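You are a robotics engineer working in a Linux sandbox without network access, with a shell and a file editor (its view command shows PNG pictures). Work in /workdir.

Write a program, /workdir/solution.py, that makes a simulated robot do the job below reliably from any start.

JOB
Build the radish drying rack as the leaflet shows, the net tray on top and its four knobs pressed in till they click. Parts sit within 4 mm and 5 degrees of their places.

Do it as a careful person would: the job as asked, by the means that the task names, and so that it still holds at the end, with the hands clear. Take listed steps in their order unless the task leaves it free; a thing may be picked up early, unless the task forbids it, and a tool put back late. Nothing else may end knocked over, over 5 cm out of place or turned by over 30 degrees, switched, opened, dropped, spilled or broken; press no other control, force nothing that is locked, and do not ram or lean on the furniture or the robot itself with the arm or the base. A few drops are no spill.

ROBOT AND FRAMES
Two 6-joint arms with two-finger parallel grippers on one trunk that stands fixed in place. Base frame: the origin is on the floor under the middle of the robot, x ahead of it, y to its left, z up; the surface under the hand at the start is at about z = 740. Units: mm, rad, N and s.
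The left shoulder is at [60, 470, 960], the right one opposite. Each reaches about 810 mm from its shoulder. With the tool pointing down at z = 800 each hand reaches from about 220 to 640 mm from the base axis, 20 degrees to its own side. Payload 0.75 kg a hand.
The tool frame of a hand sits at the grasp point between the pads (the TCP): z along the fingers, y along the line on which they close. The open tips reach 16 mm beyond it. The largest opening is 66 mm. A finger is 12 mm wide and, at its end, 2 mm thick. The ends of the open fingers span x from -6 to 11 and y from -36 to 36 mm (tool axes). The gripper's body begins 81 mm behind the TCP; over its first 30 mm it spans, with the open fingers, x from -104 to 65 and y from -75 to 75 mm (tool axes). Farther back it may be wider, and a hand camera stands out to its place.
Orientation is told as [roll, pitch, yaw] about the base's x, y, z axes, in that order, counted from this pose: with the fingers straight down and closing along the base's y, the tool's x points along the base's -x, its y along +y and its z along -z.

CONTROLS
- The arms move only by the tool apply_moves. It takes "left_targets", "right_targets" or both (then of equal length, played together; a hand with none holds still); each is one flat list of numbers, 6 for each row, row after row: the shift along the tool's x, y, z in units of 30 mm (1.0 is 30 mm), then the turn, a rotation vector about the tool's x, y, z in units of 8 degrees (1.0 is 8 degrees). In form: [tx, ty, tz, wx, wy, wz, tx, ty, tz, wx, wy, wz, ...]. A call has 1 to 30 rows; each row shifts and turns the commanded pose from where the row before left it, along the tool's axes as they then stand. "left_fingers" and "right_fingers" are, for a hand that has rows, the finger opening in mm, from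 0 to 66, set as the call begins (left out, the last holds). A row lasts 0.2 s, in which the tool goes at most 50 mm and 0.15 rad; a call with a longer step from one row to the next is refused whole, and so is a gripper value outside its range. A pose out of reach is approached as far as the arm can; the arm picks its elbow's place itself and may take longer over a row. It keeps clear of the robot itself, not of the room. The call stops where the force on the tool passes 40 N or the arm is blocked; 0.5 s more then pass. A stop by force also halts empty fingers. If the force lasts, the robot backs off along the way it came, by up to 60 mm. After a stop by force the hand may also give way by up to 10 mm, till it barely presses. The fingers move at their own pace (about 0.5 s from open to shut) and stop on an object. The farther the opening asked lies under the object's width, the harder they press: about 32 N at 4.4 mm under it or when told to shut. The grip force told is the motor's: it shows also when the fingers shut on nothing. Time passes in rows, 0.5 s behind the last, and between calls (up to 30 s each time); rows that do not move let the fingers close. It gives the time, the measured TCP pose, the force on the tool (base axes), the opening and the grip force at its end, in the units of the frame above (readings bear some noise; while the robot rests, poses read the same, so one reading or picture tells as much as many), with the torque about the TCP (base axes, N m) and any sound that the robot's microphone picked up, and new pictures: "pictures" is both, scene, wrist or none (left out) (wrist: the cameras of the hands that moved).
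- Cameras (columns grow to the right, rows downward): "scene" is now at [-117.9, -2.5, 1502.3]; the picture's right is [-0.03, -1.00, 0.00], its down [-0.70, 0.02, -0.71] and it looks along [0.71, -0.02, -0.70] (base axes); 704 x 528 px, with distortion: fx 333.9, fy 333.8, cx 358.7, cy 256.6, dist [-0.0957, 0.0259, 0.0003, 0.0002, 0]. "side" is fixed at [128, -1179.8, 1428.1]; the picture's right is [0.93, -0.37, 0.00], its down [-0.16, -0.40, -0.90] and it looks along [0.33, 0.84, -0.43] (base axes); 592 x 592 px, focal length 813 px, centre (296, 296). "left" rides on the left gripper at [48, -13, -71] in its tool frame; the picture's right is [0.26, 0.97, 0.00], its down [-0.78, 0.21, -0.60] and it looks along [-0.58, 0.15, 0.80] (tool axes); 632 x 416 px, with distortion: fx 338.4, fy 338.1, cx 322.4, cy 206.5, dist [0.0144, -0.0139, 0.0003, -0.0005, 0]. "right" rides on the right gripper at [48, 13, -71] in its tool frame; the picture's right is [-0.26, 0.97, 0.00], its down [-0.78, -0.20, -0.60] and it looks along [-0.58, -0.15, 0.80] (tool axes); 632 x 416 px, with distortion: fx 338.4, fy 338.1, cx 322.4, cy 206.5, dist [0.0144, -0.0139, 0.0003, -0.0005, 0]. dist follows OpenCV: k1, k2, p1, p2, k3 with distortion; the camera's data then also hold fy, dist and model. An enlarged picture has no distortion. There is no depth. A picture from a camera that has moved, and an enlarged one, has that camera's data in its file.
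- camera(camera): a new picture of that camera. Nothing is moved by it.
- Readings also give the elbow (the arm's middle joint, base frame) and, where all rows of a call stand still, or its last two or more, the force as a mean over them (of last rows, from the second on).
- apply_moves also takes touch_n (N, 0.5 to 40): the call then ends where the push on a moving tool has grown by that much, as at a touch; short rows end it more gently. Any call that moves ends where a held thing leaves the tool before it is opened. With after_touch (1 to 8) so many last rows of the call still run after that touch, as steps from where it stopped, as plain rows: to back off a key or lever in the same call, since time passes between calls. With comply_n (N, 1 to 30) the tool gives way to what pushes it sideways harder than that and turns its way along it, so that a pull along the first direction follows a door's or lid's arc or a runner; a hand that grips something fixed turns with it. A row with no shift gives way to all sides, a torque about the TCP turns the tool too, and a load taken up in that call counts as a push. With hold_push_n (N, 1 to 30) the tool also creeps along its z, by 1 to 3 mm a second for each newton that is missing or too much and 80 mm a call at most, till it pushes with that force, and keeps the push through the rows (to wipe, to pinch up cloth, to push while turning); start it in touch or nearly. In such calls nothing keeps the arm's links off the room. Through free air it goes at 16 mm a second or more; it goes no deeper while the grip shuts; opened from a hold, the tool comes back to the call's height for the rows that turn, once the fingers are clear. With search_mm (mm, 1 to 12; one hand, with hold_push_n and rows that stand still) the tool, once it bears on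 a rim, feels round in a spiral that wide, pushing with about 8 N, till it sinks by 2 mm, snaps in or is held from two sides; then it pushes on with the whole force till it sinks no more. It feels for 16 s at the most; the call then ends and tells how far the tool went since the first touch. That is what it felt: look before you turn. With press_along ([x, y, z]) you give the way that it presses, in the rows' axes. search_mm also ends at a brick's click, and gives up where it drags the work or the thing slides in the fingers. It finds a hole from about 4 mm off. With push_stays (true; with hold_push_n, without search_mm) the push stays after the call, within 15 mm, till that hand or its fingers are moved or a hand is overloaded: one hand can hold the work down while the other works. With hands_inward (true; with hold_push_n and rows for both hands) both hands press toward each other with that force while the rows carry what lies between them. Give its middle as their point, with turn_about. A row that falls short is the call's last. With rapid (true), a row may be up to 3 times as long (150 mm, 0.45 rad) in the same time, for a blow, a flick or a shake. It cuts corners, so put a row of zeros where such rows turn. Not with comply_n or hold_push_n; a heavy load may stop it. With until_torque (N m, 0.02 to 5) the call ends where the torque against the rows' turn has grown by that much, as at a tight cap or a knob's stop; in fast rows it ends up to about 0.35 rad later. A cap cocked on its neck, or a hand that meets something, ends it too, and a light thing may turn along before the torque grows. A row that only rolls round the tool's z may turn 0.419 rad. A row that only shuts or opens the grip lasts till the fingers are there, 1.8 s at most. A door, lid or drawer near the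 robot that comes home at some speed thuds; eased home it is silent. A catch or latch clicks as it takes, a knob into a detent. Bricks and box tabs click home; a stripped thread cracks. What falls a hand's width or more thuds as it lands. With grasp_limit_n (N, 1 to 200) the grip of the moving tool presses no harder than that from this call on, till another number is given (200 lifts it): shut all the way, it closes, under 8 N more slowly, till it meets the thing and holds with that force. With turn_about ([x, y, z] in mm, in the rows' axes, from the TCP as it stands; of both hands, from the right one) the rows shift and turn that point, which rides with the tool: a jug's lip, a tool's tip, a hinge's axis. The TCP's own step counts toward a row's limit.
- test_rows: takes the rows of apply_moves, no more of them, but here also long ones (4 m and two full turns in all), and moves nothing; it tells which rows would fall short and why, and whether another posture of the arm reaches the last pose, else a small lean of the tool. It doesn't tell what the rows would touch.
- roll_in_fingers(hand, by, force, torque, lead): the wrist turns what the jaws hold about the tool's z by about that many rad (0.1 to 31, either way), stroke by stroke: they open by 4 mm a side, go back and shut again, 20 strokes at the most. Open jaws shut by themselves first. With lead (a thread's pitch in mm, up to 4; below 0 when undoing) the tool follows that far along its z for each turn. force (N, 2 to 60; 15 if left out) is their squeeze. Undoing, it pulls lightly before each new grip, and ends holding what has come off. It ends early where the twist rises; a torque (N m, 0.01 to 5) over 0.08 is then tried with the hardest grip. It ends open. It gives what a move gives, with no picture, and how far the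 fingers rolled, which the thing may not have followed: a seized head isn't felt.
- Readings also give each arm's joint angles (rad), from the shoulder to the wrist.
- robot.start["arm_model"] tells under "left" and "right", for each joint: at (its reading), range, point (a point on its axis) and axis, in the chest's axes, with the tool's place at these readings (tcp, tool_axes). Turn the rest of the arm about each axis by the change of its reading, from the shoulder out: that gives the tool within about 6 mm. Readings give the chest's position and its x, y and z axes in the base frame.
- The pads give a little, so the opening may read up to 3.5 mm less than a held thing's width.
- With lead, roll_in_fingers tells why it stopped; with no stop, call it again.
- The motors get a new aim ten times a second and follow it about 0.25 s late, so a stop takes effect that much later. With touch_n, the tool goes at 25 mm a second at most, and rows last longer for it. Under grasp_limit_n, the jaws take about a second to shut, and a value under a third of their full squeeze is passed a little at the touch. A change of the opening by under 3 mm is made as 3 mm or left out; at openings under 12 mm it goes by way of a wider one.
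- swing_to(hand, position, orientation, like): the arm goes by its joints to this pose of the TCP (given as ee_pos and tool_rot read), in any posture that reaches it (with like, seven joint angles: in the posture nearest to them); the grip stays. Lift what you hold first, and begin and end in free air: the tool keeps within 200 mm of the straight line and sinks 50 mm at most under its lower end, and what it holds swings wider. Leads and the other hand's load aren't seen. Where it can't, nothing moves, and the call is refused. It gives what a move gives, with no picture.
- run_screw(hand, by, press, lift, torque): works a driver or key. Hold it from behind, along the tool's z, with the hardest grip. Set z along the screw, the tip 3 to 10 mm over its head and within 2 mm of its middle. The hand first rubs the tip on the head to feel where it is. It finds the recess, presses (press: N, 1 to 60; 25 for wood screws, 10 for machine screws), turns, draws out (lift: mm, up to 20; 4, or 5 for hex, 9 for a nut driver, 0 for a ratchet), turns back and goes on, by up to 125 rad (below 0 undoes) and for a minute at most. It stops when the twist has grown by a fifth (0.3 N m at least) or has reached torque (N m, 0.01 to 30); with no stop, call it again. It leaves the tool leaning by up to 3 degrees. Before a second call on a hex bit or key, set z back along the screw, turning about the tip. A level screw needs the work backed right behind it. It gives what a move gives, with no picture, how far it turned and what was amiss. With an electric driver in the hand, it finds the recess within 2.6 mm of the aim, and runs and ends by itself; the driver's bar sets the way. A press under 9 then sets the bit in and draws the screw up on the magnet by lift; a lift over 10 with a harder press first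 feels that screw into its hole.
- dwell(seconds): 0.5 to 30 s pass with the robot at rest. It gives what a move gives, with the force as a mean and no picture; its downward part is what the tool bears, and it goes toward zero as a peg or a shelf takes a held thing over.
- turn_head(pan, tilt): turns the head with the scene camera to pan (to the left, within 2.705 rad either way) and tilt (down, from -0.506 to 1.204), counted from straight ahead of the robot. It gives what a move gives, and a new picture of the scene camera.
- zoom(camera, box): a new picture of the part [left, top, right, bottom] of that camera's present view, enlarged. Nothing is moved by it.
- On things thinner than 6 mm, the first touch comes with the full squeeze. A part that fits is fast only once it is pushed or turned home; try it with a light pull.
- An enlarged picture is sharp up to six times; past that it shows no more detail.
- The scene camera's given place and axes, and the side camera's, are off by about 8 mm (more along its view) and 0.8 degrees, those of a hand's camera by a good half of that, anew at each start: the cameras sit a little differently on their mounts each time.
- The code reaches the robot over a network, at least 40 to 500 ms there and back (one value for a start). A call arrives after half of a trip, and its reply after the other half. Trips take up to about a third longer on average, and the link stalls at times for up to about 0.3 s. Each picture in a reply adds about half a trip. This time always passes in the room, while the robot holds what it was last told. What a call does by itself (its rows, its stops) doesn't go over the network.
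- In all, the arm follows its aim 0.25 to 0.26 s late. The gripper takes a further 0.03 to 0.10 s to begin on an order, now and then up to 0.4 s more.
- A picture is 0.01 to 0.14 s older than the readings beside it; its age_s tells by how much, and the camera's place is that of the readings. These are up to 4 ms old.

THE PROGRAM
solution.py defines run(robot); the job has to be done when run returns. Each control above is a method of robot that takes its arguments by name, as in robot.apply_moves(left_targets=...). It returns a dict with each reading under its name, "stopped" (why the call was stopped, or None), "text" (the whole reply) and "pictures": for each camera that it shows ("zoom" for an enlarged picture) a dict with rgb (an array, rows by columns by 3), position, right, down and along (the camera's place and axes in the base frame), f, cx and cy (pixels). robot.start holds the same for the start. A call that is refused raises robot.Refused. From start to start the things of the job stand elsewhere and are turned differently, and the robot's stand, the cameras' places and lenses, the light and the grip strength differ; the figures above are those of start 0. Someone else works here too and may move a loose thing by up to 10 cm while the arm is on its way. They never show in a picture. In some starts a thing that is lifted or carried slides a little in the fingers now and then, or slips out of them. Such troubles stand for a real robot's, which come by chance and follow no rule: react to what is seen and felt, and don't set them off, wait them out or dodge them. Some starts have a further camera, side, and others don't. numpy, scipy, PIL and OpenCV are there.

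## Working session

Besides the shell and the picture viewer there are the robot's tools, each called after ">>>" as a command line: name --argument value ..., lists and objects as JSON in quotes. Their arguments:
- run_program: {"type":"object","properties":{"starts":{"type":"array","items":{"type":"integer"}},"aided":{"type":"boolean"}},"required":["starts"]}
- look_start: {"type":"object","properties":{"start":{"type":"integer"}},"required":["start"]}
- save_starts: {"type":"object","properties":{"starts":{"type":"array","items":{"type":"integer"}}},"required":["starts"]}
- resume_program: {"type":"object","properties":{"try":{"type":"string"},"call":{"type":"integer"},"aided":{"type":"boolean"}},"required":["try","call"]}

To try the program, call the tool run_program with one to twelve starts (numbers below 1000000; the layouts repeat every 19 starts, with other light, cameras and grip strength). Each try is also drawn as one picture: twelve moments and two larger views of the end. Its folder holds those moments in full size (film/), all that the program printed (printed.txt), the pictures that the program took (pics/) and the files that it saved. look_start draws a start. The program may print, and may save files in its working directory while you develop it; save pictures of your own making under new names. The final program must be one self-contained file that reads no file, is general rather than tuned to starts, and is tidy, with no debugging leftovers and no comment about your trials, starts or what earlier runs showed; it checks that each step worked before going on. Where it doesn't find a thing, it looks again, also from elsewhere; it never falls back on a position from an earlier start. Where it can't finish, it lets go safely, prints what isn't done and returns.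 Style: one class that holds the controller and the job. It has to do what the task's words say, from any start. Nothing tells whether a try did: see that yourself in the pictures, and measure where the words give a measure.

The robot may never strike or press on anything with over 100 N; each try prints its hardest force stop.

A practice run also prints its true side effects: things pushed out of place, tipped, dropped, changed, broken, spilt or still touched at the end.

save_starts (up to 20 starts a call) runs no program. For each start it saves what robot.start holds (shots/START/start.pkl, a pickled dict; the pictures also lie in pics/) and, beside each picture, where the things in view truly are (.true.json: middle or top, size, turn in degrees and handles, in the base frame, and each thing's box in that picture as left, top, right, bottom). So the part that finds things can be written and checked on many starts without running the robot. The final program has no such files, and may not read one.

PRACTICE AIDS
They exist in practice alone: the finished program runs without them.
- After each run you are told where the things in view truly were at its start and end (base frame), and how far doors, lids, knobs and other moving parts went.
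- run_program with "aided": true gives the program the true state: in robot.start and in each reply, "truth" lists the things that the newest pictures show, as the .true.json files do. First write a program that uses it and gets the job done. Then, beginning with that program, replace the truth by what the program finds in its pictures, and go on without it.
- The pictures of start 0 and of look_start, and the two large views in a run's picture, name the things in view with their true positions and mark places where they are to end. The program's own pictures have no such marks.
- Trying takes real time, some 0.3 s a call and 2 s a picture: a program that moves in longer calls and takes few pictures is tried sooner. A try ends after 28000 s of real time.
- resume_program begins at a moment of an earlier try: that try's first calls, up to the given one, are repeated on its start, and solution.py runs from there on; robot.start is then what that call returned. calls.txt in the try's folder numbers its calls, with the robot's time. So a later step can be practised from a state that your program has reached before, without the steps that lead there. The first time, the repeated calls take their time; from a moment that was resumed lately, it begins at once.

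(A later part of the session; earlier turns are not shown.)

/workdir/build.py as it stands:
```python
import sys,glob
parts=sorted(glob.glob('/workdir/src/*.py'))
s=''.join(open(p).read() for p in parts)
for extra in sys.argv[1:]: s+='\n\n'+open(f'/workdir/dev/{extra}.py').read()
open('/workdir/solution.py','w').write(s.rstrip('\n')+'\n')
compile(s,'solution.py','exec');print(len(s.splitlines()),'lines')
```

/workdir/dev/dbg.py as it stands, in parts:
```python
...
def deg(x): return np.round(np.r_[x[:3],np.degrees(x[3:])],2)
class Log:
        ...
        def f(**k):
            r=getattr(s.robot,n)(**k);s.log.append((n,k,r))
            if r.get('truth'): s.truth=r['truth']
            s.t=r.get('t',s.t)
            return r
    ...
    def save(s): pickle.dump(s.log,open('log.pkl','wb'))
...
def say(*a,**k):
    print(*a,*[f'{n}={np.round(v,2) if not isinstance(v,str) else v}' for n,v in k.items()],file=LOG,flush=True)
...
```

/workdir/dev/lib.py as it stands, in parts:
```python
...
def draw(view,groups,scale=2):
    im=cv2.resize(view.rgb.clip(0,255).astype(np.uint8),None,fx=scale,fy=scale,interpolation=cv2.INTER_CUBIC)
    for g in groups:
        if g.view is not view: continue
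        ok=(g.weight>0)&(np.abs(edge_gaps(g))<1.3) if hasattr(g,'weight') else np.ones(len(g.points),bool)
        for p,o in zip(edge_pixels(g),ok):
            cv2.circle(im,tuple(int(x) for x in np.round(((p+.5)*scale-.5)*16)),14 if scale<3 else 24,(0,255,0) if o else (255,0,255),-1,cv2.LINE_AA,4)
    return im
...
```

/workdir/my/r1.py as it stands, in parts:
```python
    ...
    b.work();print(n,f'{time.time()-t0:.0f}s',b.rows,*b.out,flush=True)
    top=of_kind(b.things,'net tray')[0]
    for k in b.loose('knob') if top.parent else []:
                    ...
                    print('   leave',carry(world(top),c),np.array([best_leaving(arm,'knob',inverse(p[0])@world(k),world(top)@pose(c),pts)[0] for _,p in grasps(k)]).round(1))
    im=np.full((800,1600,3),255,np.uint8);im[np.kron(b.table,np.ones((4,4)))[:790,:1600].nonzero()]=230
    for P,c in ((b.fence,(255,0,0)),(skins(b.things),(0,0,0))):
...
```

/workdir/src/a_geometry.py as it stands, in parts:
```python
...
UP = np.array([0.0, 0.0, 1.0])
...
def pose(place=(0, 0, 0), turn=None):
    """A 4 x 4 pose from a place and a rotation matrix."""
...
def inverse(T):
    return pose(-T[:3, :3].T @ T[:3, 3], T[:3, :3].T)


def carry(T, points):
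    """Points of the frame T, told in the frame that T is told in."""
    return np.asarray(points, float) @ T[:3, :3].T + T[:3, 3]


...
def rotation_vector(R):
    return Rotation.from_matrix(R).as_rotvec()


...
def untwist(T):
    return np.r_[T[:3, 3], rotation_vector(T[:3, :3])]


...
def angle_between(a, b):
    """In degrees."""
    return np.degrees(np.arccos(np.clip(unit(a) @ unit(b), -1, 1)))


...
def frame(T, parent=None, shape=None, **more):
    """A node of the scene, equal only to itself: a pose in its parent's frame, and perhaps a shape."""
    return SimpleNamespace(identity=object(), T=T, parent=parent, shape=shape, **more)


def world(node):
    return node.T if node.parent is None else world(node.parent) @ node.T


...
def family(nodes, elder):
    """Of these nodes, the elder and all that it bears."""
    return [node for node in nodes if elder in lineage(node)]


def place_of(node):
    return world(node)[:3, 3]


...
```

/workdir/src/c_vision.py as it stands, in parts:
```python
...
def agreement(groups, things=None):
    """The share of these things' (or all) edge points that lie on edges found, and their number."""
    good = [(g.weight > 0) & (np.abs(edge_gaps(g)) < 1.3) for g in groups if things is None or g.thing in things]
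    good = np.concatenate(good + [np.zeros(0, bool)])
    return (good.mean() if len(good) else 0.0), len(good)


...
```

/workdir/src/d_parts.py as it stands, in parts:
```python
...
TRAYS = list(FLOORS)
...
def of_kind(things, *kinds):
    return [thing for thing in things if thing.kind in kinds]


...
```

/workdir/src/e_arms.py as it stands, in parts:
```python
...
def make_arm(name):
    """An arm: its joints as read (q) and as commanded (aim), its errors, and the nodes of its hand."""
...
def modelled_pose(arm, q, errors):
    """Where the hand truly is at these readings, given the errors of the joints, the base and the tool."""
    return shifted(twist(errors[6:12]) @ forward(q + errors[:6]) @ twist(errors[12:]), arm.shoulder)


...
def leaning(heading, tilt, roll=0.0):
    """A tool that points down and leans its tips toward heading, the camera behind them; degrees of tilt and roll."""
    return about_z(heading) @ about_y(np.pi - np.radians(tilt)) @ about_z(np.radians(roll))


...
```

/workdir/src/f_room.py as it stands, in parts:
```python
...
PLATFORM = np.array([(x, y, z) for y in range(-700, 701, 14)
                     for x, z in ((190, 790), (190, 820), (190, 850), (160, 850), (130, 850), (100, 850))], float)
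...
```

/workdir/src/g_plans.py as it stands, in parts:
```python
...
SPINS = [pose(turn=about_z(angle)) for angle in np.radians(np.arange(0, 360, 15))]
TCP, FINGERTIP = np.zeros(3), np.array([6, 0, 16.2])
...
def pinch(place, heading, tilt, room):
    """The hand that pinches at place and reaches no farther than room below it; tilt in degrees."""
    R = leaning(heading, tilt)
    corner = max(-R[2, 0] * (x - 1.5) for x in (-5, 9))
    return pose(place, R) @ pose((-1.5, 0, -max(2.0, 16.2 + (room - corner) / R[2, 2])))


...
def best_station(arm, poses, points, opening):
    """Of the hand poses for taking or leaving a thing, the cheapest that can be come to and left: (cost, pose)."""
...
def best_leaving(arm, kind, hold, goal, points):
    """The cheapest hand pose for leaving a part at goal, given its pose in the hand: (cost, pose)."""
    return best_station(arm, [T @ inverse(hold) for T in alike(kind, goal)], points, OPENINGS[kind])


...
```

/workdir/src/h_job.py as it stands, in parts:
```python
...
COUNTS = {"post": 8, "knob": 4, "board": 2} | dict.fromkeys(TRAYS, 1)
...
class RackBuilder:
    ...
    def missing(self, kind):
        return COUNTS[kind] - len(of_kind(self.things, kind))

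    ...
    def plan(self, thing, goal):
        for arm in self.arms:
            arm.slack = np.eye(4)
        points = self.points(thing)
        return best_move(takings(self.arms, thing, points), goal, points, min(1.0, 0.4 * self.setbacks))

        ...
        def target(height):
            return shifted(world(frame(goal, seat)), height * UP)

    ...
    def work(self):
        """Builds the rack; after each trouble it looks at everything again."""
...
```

```bash
cd /workdir && cat src/c_vision.py src/dd_search.py
```

```text
# ---------------------------------------------------------------- pictures

TINT = np.array([[1 / 6, 1 / 6, 1 / 6], [1, -1, 0], [0, 1, -1]], np.float32)


def tint(rgb):
    """Log brightness and two log colour ratios: steps in these hardly depend on the light."""
    return np.log(np.asarray(rgb, np.float32) + 8) @ TINT.T


def make_view(picture, camera):
    """A picture without distortion, with its lens, taken from the node camera."""
    f, cx, cy = picture["f"], picture["cx"] - 0.5, picture["cy"] - 0.5
    rgb = np.ascontiguousarray(picture["rgb"])
    lens = np.array([[f, 0, cx], [0, f, cy], [0, 0, 1]])
    if picture.get("dist") is not None:
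        raw = np.array([[f, 0, cx], [0, picture.get("fy", f), cy], [0, 0, 1]])
        rgb = cv2.undistort(rgb, raw, np.asarray(picture["dist"], float), None, lens)
    rgb = cv2.GaussianBlur(rgb.astype(np.float32), (0, 0), 0.6)
    return SimpleNamespace(rgb=rgb, f=f, centre=np.array([cx, cy]), camera=camera,
                           size=np.array(rgb.shape[1::-1]))


def stitch(tiles):
    """One picture from enlarged pictures of the same camera."""
    f = max(tile["f"] for tile in tiles)
    spans = [(np.array([(0, 0), tile["rgb"].shape[1::-1]]) - (tile["cx"], tile["cy"])) * f / tile["f"] for tile in tiles]
    low, high = np.min(spans, (0, 1)), np.max(spans, (0, 1))
    size = (high - low).astype(int)
    rgb = np.zeros((size[1], size[0], 3), np.uint8)
    for tile, (corner, _) in zip(tiles, spans):
        scale = f / tile["f"]
        warp = np.c_[scale * np.eye(2), corner - low + (scale - 1) / 2]
        cv2.warpAffine(np.ascontiguousarray(tile["rgb"]), warp, tuple(size), rgb, borderMode=cv2.BORDER_TRANSPARENT)
    return {"rgb": rgb, "f": f, "cx": -low[0], "cy": -low[1]}


def camera_pose(picture):
    axes = np.column_stack([picture["right"], picture["down"], picture["along"]])
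    return pose(picture["position"], Rotation.from_matrix(axes).as_matrix())


def project(view, points):
    """Pixels of points in the base frame; what lies behind the camera falls far outside."""
    local = carry(inverse(world(view.camera)), points)
    pixels = view.centre + view.f * local[..., :2] / np.maximum(local[..., 2:], 1e-3)
    return np.where(local[..., 2:] > 5, pixels, -1e4)


def sight_rays(view, pixels):
    local = np.c_[(pixels - view.centre) / view.f, np.ones(len(pixels))]
    return unit(local @ world(view.camera)[:3, :3].T)


def inside(view, pixels, margin=3):
    return np.all((pixels > margin) & (pixels < view.size - 1 - margin), axis=-1)


def sample(image, pixels):
    """Values of an image at a two-dimensional array of pixels."""
    return cv2.remap(image, pixels.astype(np.float32), None, cv2.INTER_LINEAR,
                     borderMode=cv2.BORDER_REPLICATE)


def visible_edges(view, things, wanted, pitch=6):
    """For each wanted thing, the edge points that should show in a view and the step across each."""
    eye = place_of(view.camera)
    found = []
    for thing in wanted:
        T = world(thing)
        points, tangents = outline(thing.shape, carry(inverse(T), eye), pitch / view.f)
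        pixels = project(view, carry(T, points))
        keep = inside(view, pixels)
        if keep.any():
            along = unit(project(view, carry(T, (points + 0.1 * tangents)[keep])) - pixels[keep])
            found.append((thing, points[keep], pixels[keep], along[:, ::-1] * (1, -1),
                          np.linalg.norm(carry(T, points[keep]) - eye, axis=1)))
    if not found:
        return []
    pixels, across, distance = (np.concatenate([f[k] for f in found]) for k in (2, 3, 4))
    clear = cast(things, eye, sight_rays(view, pixels))[0] > distance - 1.0
    sides = np.concatenate([pixels[clear] + k * across[clear] for k in (-1.6, 1.6, -0.4, 0.4)])
    _, material, normal, _ = cast(things, eye, sight_rays(view, sides))
    looks = tint(COLOURS[material] * (0.62 + 0.38 * normal[:, 2:].clip(0, 1))).reshape(4, -1, 3)
    steps = np.zeros((len(pixels), 3), np.float32)
    step = looks[1] - looks[0]
    alone = np.linalg.norm(looks[3] - looks[2] - step, axis=1) < 0.1 + 0.25 * np.linalg.norm(step, axis=1)
    plain = (material.reshape(4, -1)[0] == BAMBOO) & (material.reshape(4, -1)[1] == BAMBOO)
    steps[clear] = step * (alone & ~plain)[:, None]
    groups, first = [], 0
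    for thing, points, _, normals, _ in found:
        step = steps[first:first + len(points)]
        first += len(points)
        keep = np.linalg.norm(step, axis=1) > 0.16
        if keep.any():
            groups.append(SimpleNamespace(view=view, thing=thing, points=points[keep],
                                          across=normals[keep], step=step[keep]))
    return groups


def edge_pixels(group):
    return project(group.view, carry(world(group.thing), group.points))


def find_edges(group, reach):
    """Looks across each edge for its step, up to reach pixels off; sets where, and how surely."""
    pixels, count = edge_pixels(group), len(group.points)
    offsets = np.arange(-reach - 3, reach + 4)
    along = group.across[:, None, ::-1] * (1, -1)
    line = pixels[:, None] + offsets[:, None] * group.across[:, None]
    profile = sum(sample(group.view.rgb, line + k * along) for k in (-1.5, 0, 1.5)) / 3
    looks, size = tint(profile), np.linalg.norm(group.step, axis=1)[:, None]
    change = (looks[:, 4:] + looks[:, 3:-1] - looks[:, 1:-3] - looks[:, :-4]) / 2
    match = np.einsum("nsc,nc->ns", change, group.step) / size
    score = match * (match / np.maximum(np.linalg.norm(change, axis=2), 1e-6)).clip(0) ** 2 / size
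    peak = (score[:, 1:-1] >= score[:, :-2]) & (score[:, 1:-1] >= score[:, 2:])
    score = np.minimum(score[:, 1:-1] * peak, 0.7) / 0.7
    best = (score * (1 - 0.5 * np.abs(offsets[3:-3]) / (reach + 1))).argmax(1)
    every = np.arange(count)
    window = profile[every[:, None], best[:, None] + np.arange(7)]
    slope = np.einsum("nsc,nc->ns", np.diff(window, axis=1), window[:, 5] - window[:, 1])
    slope = (slope - 0.3 * slope[:, 1:5].max(1, keepdims=True)).clip(0) * (0, 1, 1, 1, 1, 0)
    offset = offsets[best + 3] + slope @ (np.arange(6) - 2.5) / np.maximum(slope.sum(1), 1e-6)
    group.found = pixels + offset[:, None] * group.across
    group.weight = np.where(score[every, best] > 0.25, score[every, best], 0) * inside(group.view, group.found)


def edge_motion(group, nodes):
    """How the edge pixels move with a small twist of each node: points x 2 x 6 per node."""
    camera = world(group.view.camera)
    points = carry(world(group.thing), group.points)
    x, y, z = carry(inverse(camera), points).T
    lens = np.stack([np.c_[1 / z, 0 * z, -x / z ** 2], np.c_[0 * z, 1 / z, -y / z ** 2]], 1)
    lens = group.view.f * lens @ camera[:3, :3].T
    motion = np.zeros((len(points), 2, 6 * len(nodes)))
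    for k, node in enumerate(nodes):
        sign = (node in lineage(group.thing)) - (node in lineage(group.view.camera))
        if sign:
            T = world(node)
            shift = sign * lens @ T[:3, :3]
            motion[:, :, 6 * k:6 * k + 3] = shift
            motion[:, :, 6 * k + 3:6 * k + 6] = np.cross(carry(inverse(T), points)[:, None], shift)
    return motion


def edge_gaps(group):
    return np.einsum("nc,nc->n", group.found - edge_pixels(group), group.across)


def likely_steps(groups, nodes, sigma, count=3):
    """Searches the nodes' doubt for the twists that lay the most edges on steps in the pictures."""
    skip = max(1, sum(len(g.points) for g in groups) // 250)
    motion = np.concatenate([edge_motion(g, nodes)[::skip] for g in groups]) * sigma
    _, strength, ways = np.linalg.svd(motion.reshape(-1, len(sigma)), full_matrices=False)
    strength = strength[:3] / np.sqrt(len(motion))
    if strength[0] < 2:
        return [np.zeros(len(sigma))]
    cell = max(2.5, (np.prod(np.maximum(5 * strength, 2.5)) / 6000) ** (1 / 3))
    axes = [np.arange(-int(2.6 * s / cell), int(2.6 * s / cell) + 1) * cell / max(s, 1e-6) for s in strength]
    grid = np.array(list(itertools.product(*axes)))
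    grid = grid[np.linalg.norm(grid, axis=1) < 3.0]
    shifts = np.einsum("nck,gk->ngc", motion @ ways[:3].T, grid)
    score, first, blurred = np.zeros(len(grid)), 0, {}
    for g in groups:
        if id(g.view) not in blurred:
            blurred[id(g.view)] = tint(cv2.GaussianBlur(g.view.rgb, (0, 0), cell / 2.5))
        pixels, step, across = edge_pixels(g)[::skip], g.step[::skip], g.across[::skip, None]
        at = pixels[:, None] + shifts[first:first + len(pixels)]
        first += len(pixels)
        change = (sample(blurred[id(g.view)], at + cell * across)
                  - sample(blurred[id(g.view)], at - cell * across))
        size = np.linalg.norm(step, axis=1)[:, None]
        match = np.einsum("ngc,nc->ng", change, step) / size
        score += ((match / np.maximum(0.6 * size, np.linalg.norm(change, axis=2))).clip(0) ** 2).sum(0)
    score *= 1 - 0.02 * (grid ** 2).sum(1)
    steps = []
    while len(steps) < count and score.max() > 0:
        best = score.argmax()
        steps.append(grid[best] @ ways[:3] * sigma)
        apart = np.linalg.norm((grid - grid[best]) * strength, axis=1) > 3 * cell
        score = score * apart * (score > 0.75 * score[best])
    return steps or [np.zeros(len(sigma))]


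def refine(groups, nodes, priors, sigma, reaches):
    """Draws the nodes' poses onto the edges found, with ever shorter reach."""
    information = np.eye(len(sigma))
    for reach in reaches:
        for group in groups:
            find_edges(group, reach)
        slopes = np.concatenate([np.einsum("nck,nc->nk", edge_motion(g, nodes), g.across) for g in groups])
        slopes *= sigma
        sure = np.concatenate([g.weight for g in groups])
        gaps = np.concatenate([edge_gaps(g) for g in groups])
        off = np.concatenate([untwist(inverse(prior) @ n.T) for n, prior in zip(nodes, priors)]) / sigma
        step = np.zeros(len(sigma))
        for scale in (0.6, 0.4, 0.3, 0.3):
            weight = sure / (1 + ((gaps - slopes @ step) / (scale * reach)) ** 2) ** 2 / (1 + reach / 2) ** 2
            information = slopes.T @ (weight[:, None] * slopes) + np.eye(len(sigma))
            step = np.linalg.solve(information, slopes.T @ (weight * gaps) - off)
        for k, node in enumerate(nodes):
            node.T = node.T @ twist((step * sigma)[6 * k:6 * k + 6])
    return np.sqrt(np.diag(np.linalg.inv(information))) * sigma


def agreement(groups, things=None):
    """The share of these things' (or all) edge points that lie on edges found, and their number."""
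    good = [(g.weight > 0) & (np.abs(edge_gaps(g)) < 1.3) for g in groups if things is None or g.thing in things]
    good = np.concatenate(good + [np.zeros(0, bool)])
    return (good.mean() if len(good) else 0.0), len(good)


def fit(views, things, free, wanted=None, search=True):
    """Moves the free nodes, pairs of node and spread, till the wanted things lie on the pictures.

    Gives the edges with what was found for them, and the doubt that is left for each node.
    """
    nodes, sigma = [node for node, _ in free], np.concatenate([s for _, s in free])
    priors = [node.T for node in nodes]

    def edges(pitch):
        return [g for v in views for g in visible_edges(v, things, things if wanted is None else wanted, pitch)]

    groups = edges(10)
    if not groups:
        return [], sigma.reshape(-1, 6)
    results = []
    for step in likely_steps(groups, nodes, sigma) if search else [0 * sigma]:
        for k, node in enumerate(nodes):
            node.T = priors[k] @ twist(step[6 * k:6 * k + 6])
        refine(groups, nodes, priors, sigma, (10, 7, 4, 3))
        results.append((agreement(groups)[0], [node.T for node in nodes]))
    for node, T in zip(nodes, max(results, key=lambda result: result[0])[1]):
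        node.T = T
    groups = edges(6)
    if not groups:
        return [], sigma.reshape(-1, 6)
    return groups, refine(groups, nodes, priors, sigma, (5, 3, 2, 2)).reshape(-1, 6)


# ---------------------------------------------------------------- finding the parts

CELL = 4.0
PLAN = np.stack(np.meshgrid(np.arange(170, 960, CELL), np.arange(-800, 801, CELL), indexing="ij"), -1)
MIDDLE = (np.abs(PLAN[..., 0] - 520) < 240) & (np.abs(PLAN[..., 1]) < 520)
LOOKS = np.array([(0, 0, 0), (-0.1, 0.35, 0.5), (-0.25, 0.46, 0.42), (-0.3, 0.42, 0.28), (-0.6, 0.5, 0.45),
                  (0.05, 0.17, 0.12), (-0.15, -0.41, 0.46), (-0.25, 1.0, 0.16), (-0.55, 0.17, 0.12)], np.float32)
LOOK_SPREAD = np.array([0.25, 0.11, 0.1], np.float32)
WOOD = [BAMBOO, BROWN, BOARD, HOLE]


def plan_pixels(view, height):
    """Where the cells of the plan, at a height above the table, lie in a view."""
    return project(view, np.dstack([PLAN, np.full(PLAN.shape[:2], TABLE_Z + height)]))


def balance(view):
    """Adds to a view its tints, told against the table's."""
    looks, pixels = tint(cv2.GaussianBlur(view.rgb, (0, 0), 0.8)), plan_pixels(view, 0)
    middle = sample(looks, pixels)[MIDDLE & inside(view, pixels)]
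    bluer = middle[:, 1:].sum(1) <= np.percentile(middle[:, 1:].sum(1), 50)
    view.looks = looks - np.median(middle[bluer], axis=0)
    return view


def materials_at(view, pixels):
    """For each of an array of pixels, the share in which it looks like each material."""
    gaps = (((sample(view.looks, pixels)[:, :, None] - LOOKS) / LOOK_SPREAD) ** 2).sum(-1)
    shares = np.exp((gaps.min(-1, keepdims=True) - gaps) / 2)
    return shares / shares.sum(-1, keepdims=True) * inside(view, pixels)[..., None]


def table_cells(view):
    """The cells of the plan that show the bare table, and all that lie on the table."""
    bare = materials_at(view, plan_pixels(view, 0))[..., TABLE] > 0.5
    _, patches = cv2.connectedComponents(grown(~grown(~bare, 10), 10).astype(np.uint8))
    top = np.isin(patches, patches[MIDDLE]) & (patches > 0)
    rim = cv2.convexHull(np.argwhere(top)[:, ::-1].astype(np.int32))
    return bare, cv2.fillConvexPoly(np.zeros(top.shape, np.uint8), rim, 1) > 0


def grown(mask, by, cell=CELL):
    return cv2.distanceTransform((~mask).astype(np.uint8), cv2.DIST_L2, 3) <= by / cell


def covered(view, things, height):
    """The cells of the plan that these things cover in the view."""
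    rays = sight_rays(view, plan_pixels(view, height).reshape(-1, 2))
    return (cast(things, place_of(view.camera), rays)[3] >= 0).reshape(PLAN.shape[:2])


def clutter(view, things, bare):
    """The cells of the plan that show something large besides the table and these things."""
    return grown(~grown(bare | covered(view, things, 0), 28), 28)


def material_plan(view, things, height):
    """The materials' shares at a height above the table, apart from these things."""
    return materials_at(view, plan_pixels(view, height)) * ~covered(view, things, height)[..., None]


def best_outline(layers, table):
    """The pose on the table that best fits a pattern of rectangular bands, each (plan, outer, inner half sizes)."""
    cells = np.stack(np.meshgrid(*[CELL * np.arange(-46, 47)] * 2, indexing="ij"), -1)
    best = (-np.inf, None)
    for angle in np.radians(np.arange(-90, 90, 5)):
        local, score = np.abs(cells @ about_z(angle)[:2, :2]), 10.0 * table
        for plan, outer, inner in layers:
            band = (np.all(local < outer, -1) & ~np.all(local < inner, -1)).astype(np.float32)
            score += cv2.filter2D(plan.astype(np.float32), -1, band / band.sum(), borderType=cv2.BORDER_CONSTANT)
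        place = PLAN.reshape(-1, 2)[score.argmax()]
        best = max(best, (score.max(), pose((*place, TABLE_Z), about_z(angle))), key=lambda b: b[0])
    return best[1]


def seek_tray(view, things, table, kind, height):
    """The likeliest pose on the table above which this tray stands at a height."""
    plan = material_plan(view, things, height + 22)
    wood = plan[..., [BAMBOO, BROWN]].sum(-1)
    floor = plan[..., {METAL: [METAL, DARK], BAMBOO: WOOD, NET: [NET]}[FLOORS[kind]]].sum(-1)
    return best_outline([(wood, (115, 73), (105, 63)), (floor, (92, 50), 0), (-0.4 * wood, (148, 106), (138, 96))], table)


def seek_board(view, things, table):
    plan = material_plan(view, things, 16)
    wood = plan[..., WOOD].sum(-1) - 0.5 * plan[..., BAMBOO]
    return best_outline([(wood, (142, 19), 0), (0.5 * (plan[..., TABLE] - wood), (168, 46), (156, 34))], table)


def likeliest(view, things, guesses):
    """Of guesses, each a list of things, the one that makes the scene most like the view."""
    extent = project(view, skins(sum(guesses, [])))
    low, high = extent.min(0).clip(0, view.size), extent.max(0).clip(0, view.size) + 1
    step = max(1.5, np.sqrt(np.prod(high - low) / 6000))
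    pixels = np.mgrid[low[0]:high[0]:step, low[1]:high[1]:step].reshape(2, -1).T
    eye, rays = place_of(view.camera), sight_rays(view, pixels)
    seen = sample(view.looks, pixels[None])[0]
    depth, behind, _, _ = cast(things, eye, rays)
    misses = []
    for guess in guesses:
        reach, material, _, owner = cast(guess, eye, rays)
        material = np.where((owner >= 0) & (reach < depth + 3), material, behind)
        misses.append(np.minimum((((seen - LOOKS[material]) / LOOK_SPREAD) ** 2).sum(1), 16).sum())
    return guesses[int(np.argmin(misses))]


def borne_out(view, things, guess):
    """Draws a guess, whose first thing bears the others, onto the view; tells whether its edges are there."""
    groups, _ = fit([view], things + guess, [(guess[0], leeway(guess[0], 6, 3))], wanted=guess)
    share, count = agreement(groups)
    return share > 0.55 and count > 8


def occupants(view, things, holder, kind, seats):
    """The posts or knobs that stand in a holder's seats."""
    guesses = [part(kind, pose(seat), holder) for seat in seats]
    present = list(guesses)
    for guess in sorted(guesses, key=lambda g: -place_of(g)[0]) * 2:
        present = [other for other in present if other is not guess]
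        present += likeliest(view, things + present, [[], [guess]])
    return present


def find_trays(view, table, kinds):
    """The trays of these kinds: stacked as far as the rack is built, with all that stands in it, or loose."""
    things = []
    for tier, kind in reversed(list(enumerate(TRAYS))):
        if kind not in kinds or of_kind(things, kind):
            continue
        guesses = [[part(kind, seek_tray(view, things, table, kind, 0))]]
        if tier:
            guesses.append(rack(seek_tray(view, things, table, kind, tier * TIER), tier + 1))
        guesses = [guess for guess in guesses if borne_out(view, things, guess)]
        if guesses:
            found = likeliest(view, things, guesses)
            things += found
            if found[0].kind == TRAYS[0]:
                things += occupants(view, things, found[-1], fastener(found[-1]), CORNERS)
    return things


def find_board(view, things, table):
    """One more peg board with its posts, or nothing."""
    T, guesses = seek_board(view, things, table), [[]]
    for shift in (0, -48, 48):
        board = part("board", T @ pose((shift, 0, 0)))
        guess = [board] + occupants(view, things + [board], board, "post", HOLES)
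        if borne_out(view, things, guess):
            guesses.append([board] + occupants(view, things + [board], board, "post", HOLES))
    return likeliest(view, things, guesses) if guesses[1:] else []


def strange_patches(view, things, materials, least):
    """Rays to the patches of these materials, over least mm², that the things do not account for; largest first."""
    eye = place_of(view.camera)
    step = 3.0 * view.f / (1.3 * (eye[2] - TABLE_Z))
    pixels = np.mgrid[0:view.size[0]:step, 0:view.size[1]:step].T
    expected = cast(things, eye, sight_rays(view, pixels.reshape(-1, 2)))[1].reshape(pixels.shape[:2])
    strange = materials_at(view, pixels)[..., materials].sum(-1) > 0.6
    strange &= ~grown(np.isin(expected, materials), 4.5, 3.0)
    _, _, stats, centres = cv2.connectedComponentsWithStats(strange.astype(np.uint8))
    areas = 9 * stats[:, cv2.CC_STAT_AREA]
    return sight_rays(view, step * centres[[k for k in np.argsort(-areas) if k and least < areas[k] < 25 * least]])


def find_stray(view, things, table, kind):
    """One more post or knob that lies on the table, a tray or a board, or nothing."""
    materials, middle, least = ([RED], 7.0, 90) if kind == "knob" else (WOOD, POST_BODY / 2, 250)
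    eye, radius = place_of(view.camera), WIDTHS[kind] / 2
    levels = {0, 16} | {round(place_of(tray)[2] - TABLE_Z + FLOOR_TOP) for tray in of_kind(things, *TRAYS)}
    for ray in strange_patches(view, things, materials, least):
        guesses = [[]]
        for level in levels:
            place = eye + ray * (TABLE_Z + level + radius - eye[2]) / ray[2]
            below = cast(things, place, unit(np.array([(0.3, 0.2, -1), (-0.3, -0.2, -1), (0.2, -0.3, -1)])))[0].min()
            if np.abs(PLAN[table] - place[:2]).max(1).min() < CELL and below < 1.07 * radius + 5:
                guesses += [[part(kind, laid(place, heading) @ pose((0, 0, -middle)))]
                            for heading in np.radians(np.arange(0, 360, 20))]
                if kind == "knob":
                    guesses.append([part(kind, pose(place + (KNOB_HEAD - radius) * UP, TOOL_DOWN))])
        found = likeliest(view, things, guesses) if guesses[1:] else []
        if found and borne_out(view, things, found):
            return found
    return []
```

```bash
cd /workdir && python - <<'E'
s=open('my/r1.py').read()
a=s.index("    top=of_kind(b.things,'net tray')[0]");b=s.index("    im=np.full")
open('my/r1.py','w').write(s[:a]+s[b:])
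E
cat > dev/w.py <<'E'
_fit=fit;LAST={}
def fit(views,things,free,wanted=None,search=True):
    g,l=_fit(views,things,free,wanted,search);LAST.update(views=views,groups=g,left=l);return g,l
def _n(s): return f'[{len(s.robot.log)-1} {s.robot.t:.0f}s]'
def _pic(s,tag):
    for k,v in enumerate(LAST.get('views',[])):
        cv2.imwrite(f'fit_{len(s.robot.log)-1:04d}_{tag.replace(" ","_")}{k or ""}.jpg',draw(v,LAST['groups'],1.5 if v.size[0]<800 else 1)[...,::-1],[1,80])
def _r(v): return ' '.join(f'{x:.1f}' for x in v)
class X(RackBuilder):
    def advance(s):
        try: return super().advance()
        except (RuntimeError,s.robot.Refused) as e:
            tb=traceback.extract_tb(e.__traceback__)
            say(_n(s),'!!!',e,'<','<'.join(f.name for f in tb[::-1][:7]));s.errs=getattr(s,'errs',[])+[f'{len(s.robot.log)-1}:{e}'];raise
    def read(s,r):
        super().read(r)
        if r.get('heard') and hasattr(s.robot,'log'): say(_n(s),'HEARD',r['heard'])
    def survey(s):
        try: super().survey()
        finally:
            say(_n(s),'survey',str({k:s.missing(k) for k in COUNTS if s.missing(k)}),'; '.join(f'{t.kind} {place_of(t)[0]:.0f},{place_of(t)[1]:.0f},{place_of(t)[2]-740:.0f}' for t in s.things if t.parent is None),'built',len(family(s.things,of_kind(s.things,TRAYS[0])[0])) if s.things else 0)
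    def calibrate_arm(s,arm,tray):
        super().calibrate_arm(arm,tray)
        res=[deg(untwist(inverse(modelled_pose(arm,q,arm.errors))@T)) for q,T,_ in arm.sightings]
        say(_n(s),'calibrated',arm.name,len(res),'res',_r(np.abs(res).max(0)) if res else '','err',_r(np.degrees(arm.errors[:6])),'|',_r(deg(arm.errors[6:12])))
    def check_hold(s,arm,view):
        t=arm.held;h=t.T
        try: super().check_hold(arm,view)
        finally: s._h=f' hold {_r(deg(untwist(t.T@inverse(h))))} a={agreement(LAST["groups"])[0]:.2f}/{agreement(LAST["groups"])[1]}'
    def look(s,arm,target,play=1.0):
        H=arm.hand.T;W=world(target) if target else None;s._h=''
        try: super().look(arm,target,play)
        finally:
            g=LAST['groups'];rel=''
            if target:
                d=carry(inverse(arm.hand.T),place_of(target))-carry(inverse(H),W[:3,3])
                rel=f'{target.kind} rel {_r(arm.hand.T[:3,:3]@d)} moved {_r(place_of(target)-W[:3,3])} a={agreement(g,[target])[0]:.2f}/{agreement(g,[target])[1]} all={agreement(g)[0]:.2f}/{agreement(g)[1]}'
            say(_n(s),'  look',arm.name[0],rel,s._h);_pic(s,target.kind if target else 'hold')
    def move(s,plan,seat,goal):
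        if plan.cost<np.inf: say(_n(s),'MOVE',plan.thing.kind,_r(place_of(plan.thing)),'->',_r(world(frame(goal,seat))[:3,3]),plan.arm.name,f'cost {plan.cost:.1f} tilt-in-hand {angle_between(plan.hold[:3,2],-UP):.0f}')
        super().move(plan,seat,goal)
    def grip(s,arm,opening):
        super().grip(arm,opening)
        if opening==0: say(_n(s),'  grip',f'{arm.width:.1f}')
    def settle(s,arm,point,goal,*a):
        n=len(s.robot.log);r=super().settle(arm,point,goal,*a)
        say(_n(s),f'    settle z={goal[2]-740:.1f} n={len(s.robot.log)-n} off',_r(carry(arm.hand.T,point)-goal),'F',_r(arm.force));return r
    def square_up(s,arm,T,tol):
        n=len(s.robot.log);super().square_up(arm,T,tol)
        say(_n(s),f'    square n={len(s.robot.log)-n} off',_r(np.degrees(rotation_vector(T[:3,:3]@arm.hand.T[:3,:3].T))))
    def lower(s,arm,seat,goal):
        r=super().lower(arm,seat,goal);say(_n(s),'  lower',r,_r(deg(untwist(inverse(world(frame(goal,seat)))@world(arm.held)))));return r
    def leave(s,arm,seat,goal):
        t=arm.held;super().leave(arm,seat,goal)
        if seat: say(_n(s),'  left','OK' if t.parent is seat else 'NOT SEATED',_r(carry(inverse(world(seat)),place_of(t))),f'tilt {angle_between(world(t)[:3,2],world(seat)[:3,2]):.1f}')
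    def press(s,k):
        say(_n(s),'PRESS',_r(place_of(k)),f'z0={k.T[2,3]:.1f}')
        try: super().press(k)
        finally: say(_n(s),'  pressed',s.sounds,_r(k.T[:3,3]))
def run(robot):
    rb=Log(robot);x=X(rb);t0=time.process_time()
    try: x.work()
    except Exception: say(traceback.format_exc());print(traceback.format_exc())
    finally:
        print(f'{len(rb.log)} calls {rb.t:.0f}s cpu {time.process_time()-t0:.0f}',*getattr(x,'errs',[]),sep=' | ')
        for _,_,r in rb.log[1:]:
            for p in r.get('pictures',{}).values(): p['rgb']=cv2.imencode('.png',p['rgb'])[1]
        rb.save()
E
python build.py dbg w
```

```text
1854 lines
```

>>> run_program --starts '[38]'

```text
start 38: the program ran to its end; ended at 224 s after 100 calls; force stops 0; side effects: rack knob0 is still touched; picture: runs/024_start38/film.png
truly, at the start (base frame, mm): drip tray middle [574.0, 85.0, 756.0], turned -15.0 degrees; slatted tray middle [491.0, 512.0, 756.0], turned 179.0 degrees; net tray middle [468.0, -359.0, 756.0], turned 138.0 degrees; bamboo post middle [538.0, 327.0, 785.0], turned -77.0 degrees; bamboo post middle [500.0, -123.0, 785.0], turned -81.0 degrees; bamboo post middle [585.0, 338.0, 785.0], turned -77.0 degrees; bamboo post middle [548.0, -116.0, 785.0], turned -81.0 degrees; bamboo post middle [632.0, 348.0, 785.0], turned -77.0 degrees; bamboo post middle [595.0, -109.0, 785.0], turned -81.0 degrees; bamboo post middle [678.0, 359.0, 785.0], turned -77.0 degrees; bamboo post middle [643.0, -101.0, 785.0], turned -81.0 degrees; corner knob middle [376.0, 154.0, 752.0], turned 60.0 degrees; corner knob middle [396.0, 19.0, 752.0], turned -104.0 degrees; corner knob middle [388.0, 70.0, 752.0], turned -1.0 degrees;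 corner knob middle [313.0, -167.0, 752.0], turned -12.0 degrees; peg board middle [524.0, -119.0, 748.0], turned -81.0 degrees
truly, at the end (base frame, mm): drip tray middle [574.0, 85.0, 756.0], turned -15.0 degrees; slatted tray middle [491.0, 512.0, 756.0], turned 179.0 degrees; net tray middle [468.0, -359.0, 756.0], turned 138.0 degrees; bamboo post middle [538.0, 327.0, 785.0], turned -77.0 degrees; bamboo post middle [500.0, -123.0, 785.0], turned -81.0 degrees; bamboo post middle [585.0, 338.0, 785.0], turned -77.0 degrees; bamboo post middle [548.0, -116.0, 785.0], turned -81.0 degrees; bamboo post middle [632.0, 348.0, 785.0], turned -77.0 degrees; bamboo post middle [595.0, -109.0, 785.0], turned -81.0 degrees; bamboo post middle [678.0, 359.0, 785.0], turned -77.0 degrees; bamboo post middle [643.0, -101.0, 785.0], turned -81.0 degrees; corner knob middle [395.0, 686.0, 1056.0], turned 126.0 degrees; corner knob middle [396.0, 19.0, 752.0], turned -104.0 degrees; corner knob middle [388.0, 70.0, 752.0], turned -1.0 degrees; corner knob middle [313.0, -167.0, 752.0], turned -12.0 degrees
Not done: lower posts, slatted tray, upper posts, net tray, knobs (the knob cannot be set down as it is held).
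101 calls 224s cpu 60 | 79:the knob cannot be set down as it is held | 84:the knob cannot be set down as it is held | 88:the knob cannot be set down as it is held | 92:the knob cannot be set down as it is held | 96:the knob cannot be set down as it is held | 100:the knob cannot be set down as it is held
```

```bash
cd /workdir && cat runs/024_start38/dbg.txt | cut -c1-260; ls runs/024_start38
```

```text
[10 15s] survey {} net tray 455,-349,0; slatted tray 468,524,0; drip tray 556,97,0; board 541,345,0; board 508,-108,0; knob 302,-159,12; knob 360,168,12; knob 375,80,12; knob 378,26,12 built 1
[26 72s] calibrated left 6 res 0.4 0.4 0.8 0.2 0.1 0.1 err 1.0 -0.3 0.5 -0.7 -1.3 -0.4 | -23.5 6.5 0.1 -0.3 -0.1 0.2
[43 128s] calibrated right 7 res 0.6 0.8 0.6 0.2 0.2 0.1 err 1.3 0.0 0.0 -2.3 -1.6 -1.5 | -17.1 6.5 1.2 -0.2 0.1 0.2
[48 135s] survey {} net tray 455,-349,0; slatted tray 468,524,0; drip tray 556,97,0; board 541,345,0; board 508,-108,0; knob 302,-159,12; knob 360,168,12; knob 375,80,12; knob 378,26,12 built 1
[48 135s] MOVE knob 360.3 168.3 751.6 -> 310.0 180.0 751.6 left cost 0.9 tilt-in-hand 90
[50 151s]   look l knob rel 2.8 1.3 0.6 moved 2.5 1.2 -0.0 a=0.96/90 all=0.96/90 
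[50 151s]     square n=0 off -0.5 0.7 0.7
[55 156s]     settle z=18.4 n=3 off -0.3 0.5 0.2 F -4.7 5.0 5.1
[56 158s]   grip 21.9
[60 166s]   look l   hold 1.5 -1.0 -1.9 0.1 0.1 0.9 a=0.70/108
[61 167s]     square n=1 off 0.3 0.2 -0.2
[62 168s]     settle z=26.6 n=0 off 0.3 0.5 1.0 F -0.2 0.0 1.3
[65 170s]     settle z=20.6 n=3 off -1.1 -0.4 -0.9 F 0.1 -0.5 2.0
[68 172s]     settle z=17.6 n=3 off -1.1 -0.4 -0.6 F -0.5 0.7 2.0
[71 175s]     settle z=14.6 n=3 off 0.3 0.6 -0.3 F -1.8 2.6 1.0
[74 177s]     settle z=12.1 n=3 off 0.2 -0.5 1.2 F -3.6 3.5 8.3
[75 178s]   look l   hold 0.2 -0.1 -0.5 0.0 0.1 0.4 a=0.70/111
[77 180s]     settle z=11.4 n=2 off 0.9 -0.6 3.1 F -2.0 4.0 18.3
[79 183s]   lower False -24.9 0.7 -1.3 0.1 -1.1 -1.2
[79 183s] !!! the knob cannot be set down as it is held < leave<leave<move<move<lay_aside<free_a_knob<advance
[84 190s] survey {} net tray 455,-349,0; slatted tray 468,524,0; drip tray 556,97,0; board 541,345,0; board 508,-108,0; knob 302,-159,12; knob 375,80,12; knob 378,26,12 built 1
[84 190s] !!! the knob cannot be set down as it is held < leave<leave<put_back<advance<advance
[88 199s] survey {} net tray 455,-349,0; slatted tray 468,524,0; drip tray 556,97,0; board 541,345,0; board 508,-108,0; knob 302,-159,12; knob 375,80,12; knob 378,26,12 built 1
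[88 199s] !!! the knob cannot be set down as it is held < leave<leave<put_back<advance<advance
[92 208s] survey {} net tray 455,-349,0; slatted tray 468,524,0; drip tray 556,97,0; board 541,345,0; board 508,-108,0; knob 302,-159,12; knob 375,80,12; knob 378,26,12 built 1
[92 208s] !!! the knob cannot be set down as it is held < leave<leave<put_back<advance<advance
[96 216s] survey {} net tray 455,-349,0; slatted tray 468,524,0; drip tray 556,97,0; board 541,345,0; board 508,-108,0; knob 302,-159,12; knob 375,80,12; knob 378,26,12 built 1
[96 216s] !!! the knob cannot be set down as it is held < leave<leave<put_back<advance<advance
[100 224s] survey {} net tray 455,-349,0; slatted tray 468,524,0; drip tray 556,97,0; board 541,345,0; board 508,-108,0; knob 302,-159,12; knob 375,80,12; knob 378,26,12 built 1
[100 224s] !!! the knob cannot be set down as it is held < leave<leave<put_back<advance<advance
calls.txt
dbg.txt
film
film.png
fit_0050_knob.jpg
fit_0060_hold.jpg
fit_0075_hold.jpg
log.pkl
pics
printed.txt
solution.py
```

View /workdir/runs/024_start38/film.png

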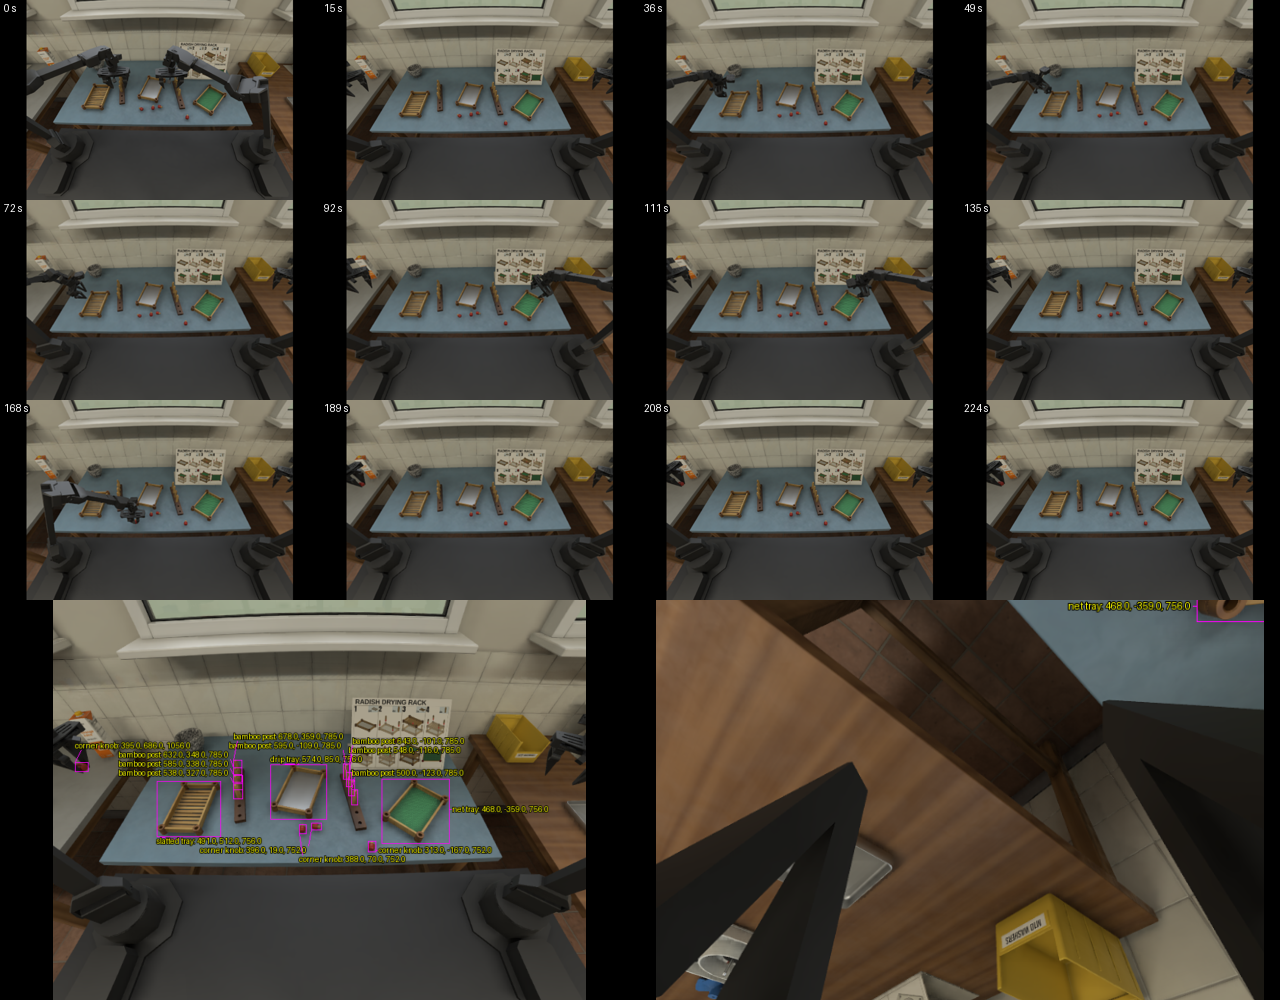

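```bash
cd /workdir && cat > my/p1.py <<'E'
import sys;sys.path.insert(0,'/workdir/dev')
from lib import *
arm=make_arm('left');pts=PLATFORM
for r in range(480,761,20):
    xy=arm.shoulder[:2]+r*np.array([np.cos(-.6),np.sin(-.6)]);out=[]
    for z in (772,862):
        c=[(best_leaving(arm,'post',inverse(pinch(42*UP,0,t,39.8)),pose((*xy,z)),pts)[0],t) for t in (0,10,18,26,34,42,50)];out.append('post %.1f@%d'%min(c))
    c=[(best_leaving(arm,'knob',inverse(pinch(9.5*UP,0,t,9)),pose((*xy,954)),pts)[0],t) for t in (39,45,51,57,65,78,90)];out.append('knob '+' '.join('%.1f'%a for a,_ in c))
    c=[best_station(arm,[pose((*xy,973))@spin@pose(turn=leaning(0,t))@pose(-FINGERTIP) for spin in SPINS],pts,0)[0] for t in (0,8,16,24,32,40,48,56)];out.append('press '+' '.join('%.1f'%a for a in c))
    print(r,*out,sep=' | ')
E
python my/p1.py
```

```text
480 | post 0.3@0 | post 0.3@10 | knob 0.5 0.6 0.7 0.7 0.8 0.9 inf | press 0.4 0.3 0.3 0.3 0.3 0.5 0.7 0.7
500 | post 0.4@0 | post 0.3@10 | knob 0.5 0.6 0.7 0.7 0.8 0.9 inf | press 0.6 0.4 0.3 0.3 0.3 0.4 0.7 0.7
520 | post 0.4@10 | post 0.3@10 | knob 0.4 0.6 0.7 0.8 0.8 0.9 inf | press 0.9 0.4 0.3 0.3 0.3 0.4 0.7 0.7
540 | post 0.4@10 | post 0.3@18 | knob 0.4 0.6 0.7 0.8 0.8 0.9 inf | press inf 0.5 0.4 0.3 0.3 0.4 0.7 0.7
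560 | post 0.4@18 | post 0.4@18 | knob 0.4 0.6 0.7 0.8 0.8 0.9 inf | press inf inf 0.4 0.3 0.4 0.4 0.6 0.7
580 | post 0.4@18 | post 0.4@26 | knob 0.4 0.5 0.7 0.8 0.8 1.0 inf | press inf inf 0.6 0.4 0.4 0.4 0.6 0.8
600 | post 0.5@18 | post 0.4@26 | knob 0.4 0.5 0.7 0.8 0.9 1.0 inf | press inf inf inf 0.5 0.4 0.4 0.6 0.8
620 | post 0.5@26 | post 0.4@26 | knob 0.4 0.5 0.7 0.8 0.9 1.0 inf | press inf inf inf 0.8 0.4 0.4 0.5 0.8
640 | post 0.5@26 | post 0.5@34 | knob 0.4 0.5 0.7 0.8 0.9 1.0 inf | press inf inf inf inf 0.5 0.4 0.5 0.8
660 | post 0.6@34 | post 0.5@34 | knob 0.5 0.5 0.6 0.8 0.9 1.0 inf | press inf inf inf inf inf 0.5 0.5 0.8
680 | post 0.7@34 | post 0.6@42 | knob 0.6 0.5 0.6 0.8 0.9 1.1 inf | press inf inf inf inf inf 0.7 0.5 0.7
700 | post 0.8@42 | post 0.7@42 | knob inf 0.6 0.6 0.8 0.9 1.1 inf | press inf inf inf inf inf inf 0.6 0.7
720 | post 1.2@50 | post 0.7@50 | knob inf inf 0.7 0.7 1.0 1.2 inf | press inf inf inf inf inf inf inf 0.7
740 | post inf@0 | post inf@0 | knob inf inf inf 0.8 1.0 1.3 inf | press inf inf inf inf inf inf inf 0.9
760 | post inf@0 | post inf@0 | knob inf inf inf inf 1.1 1.4 inf | press inf inf inf inf inf inf inf inf
```

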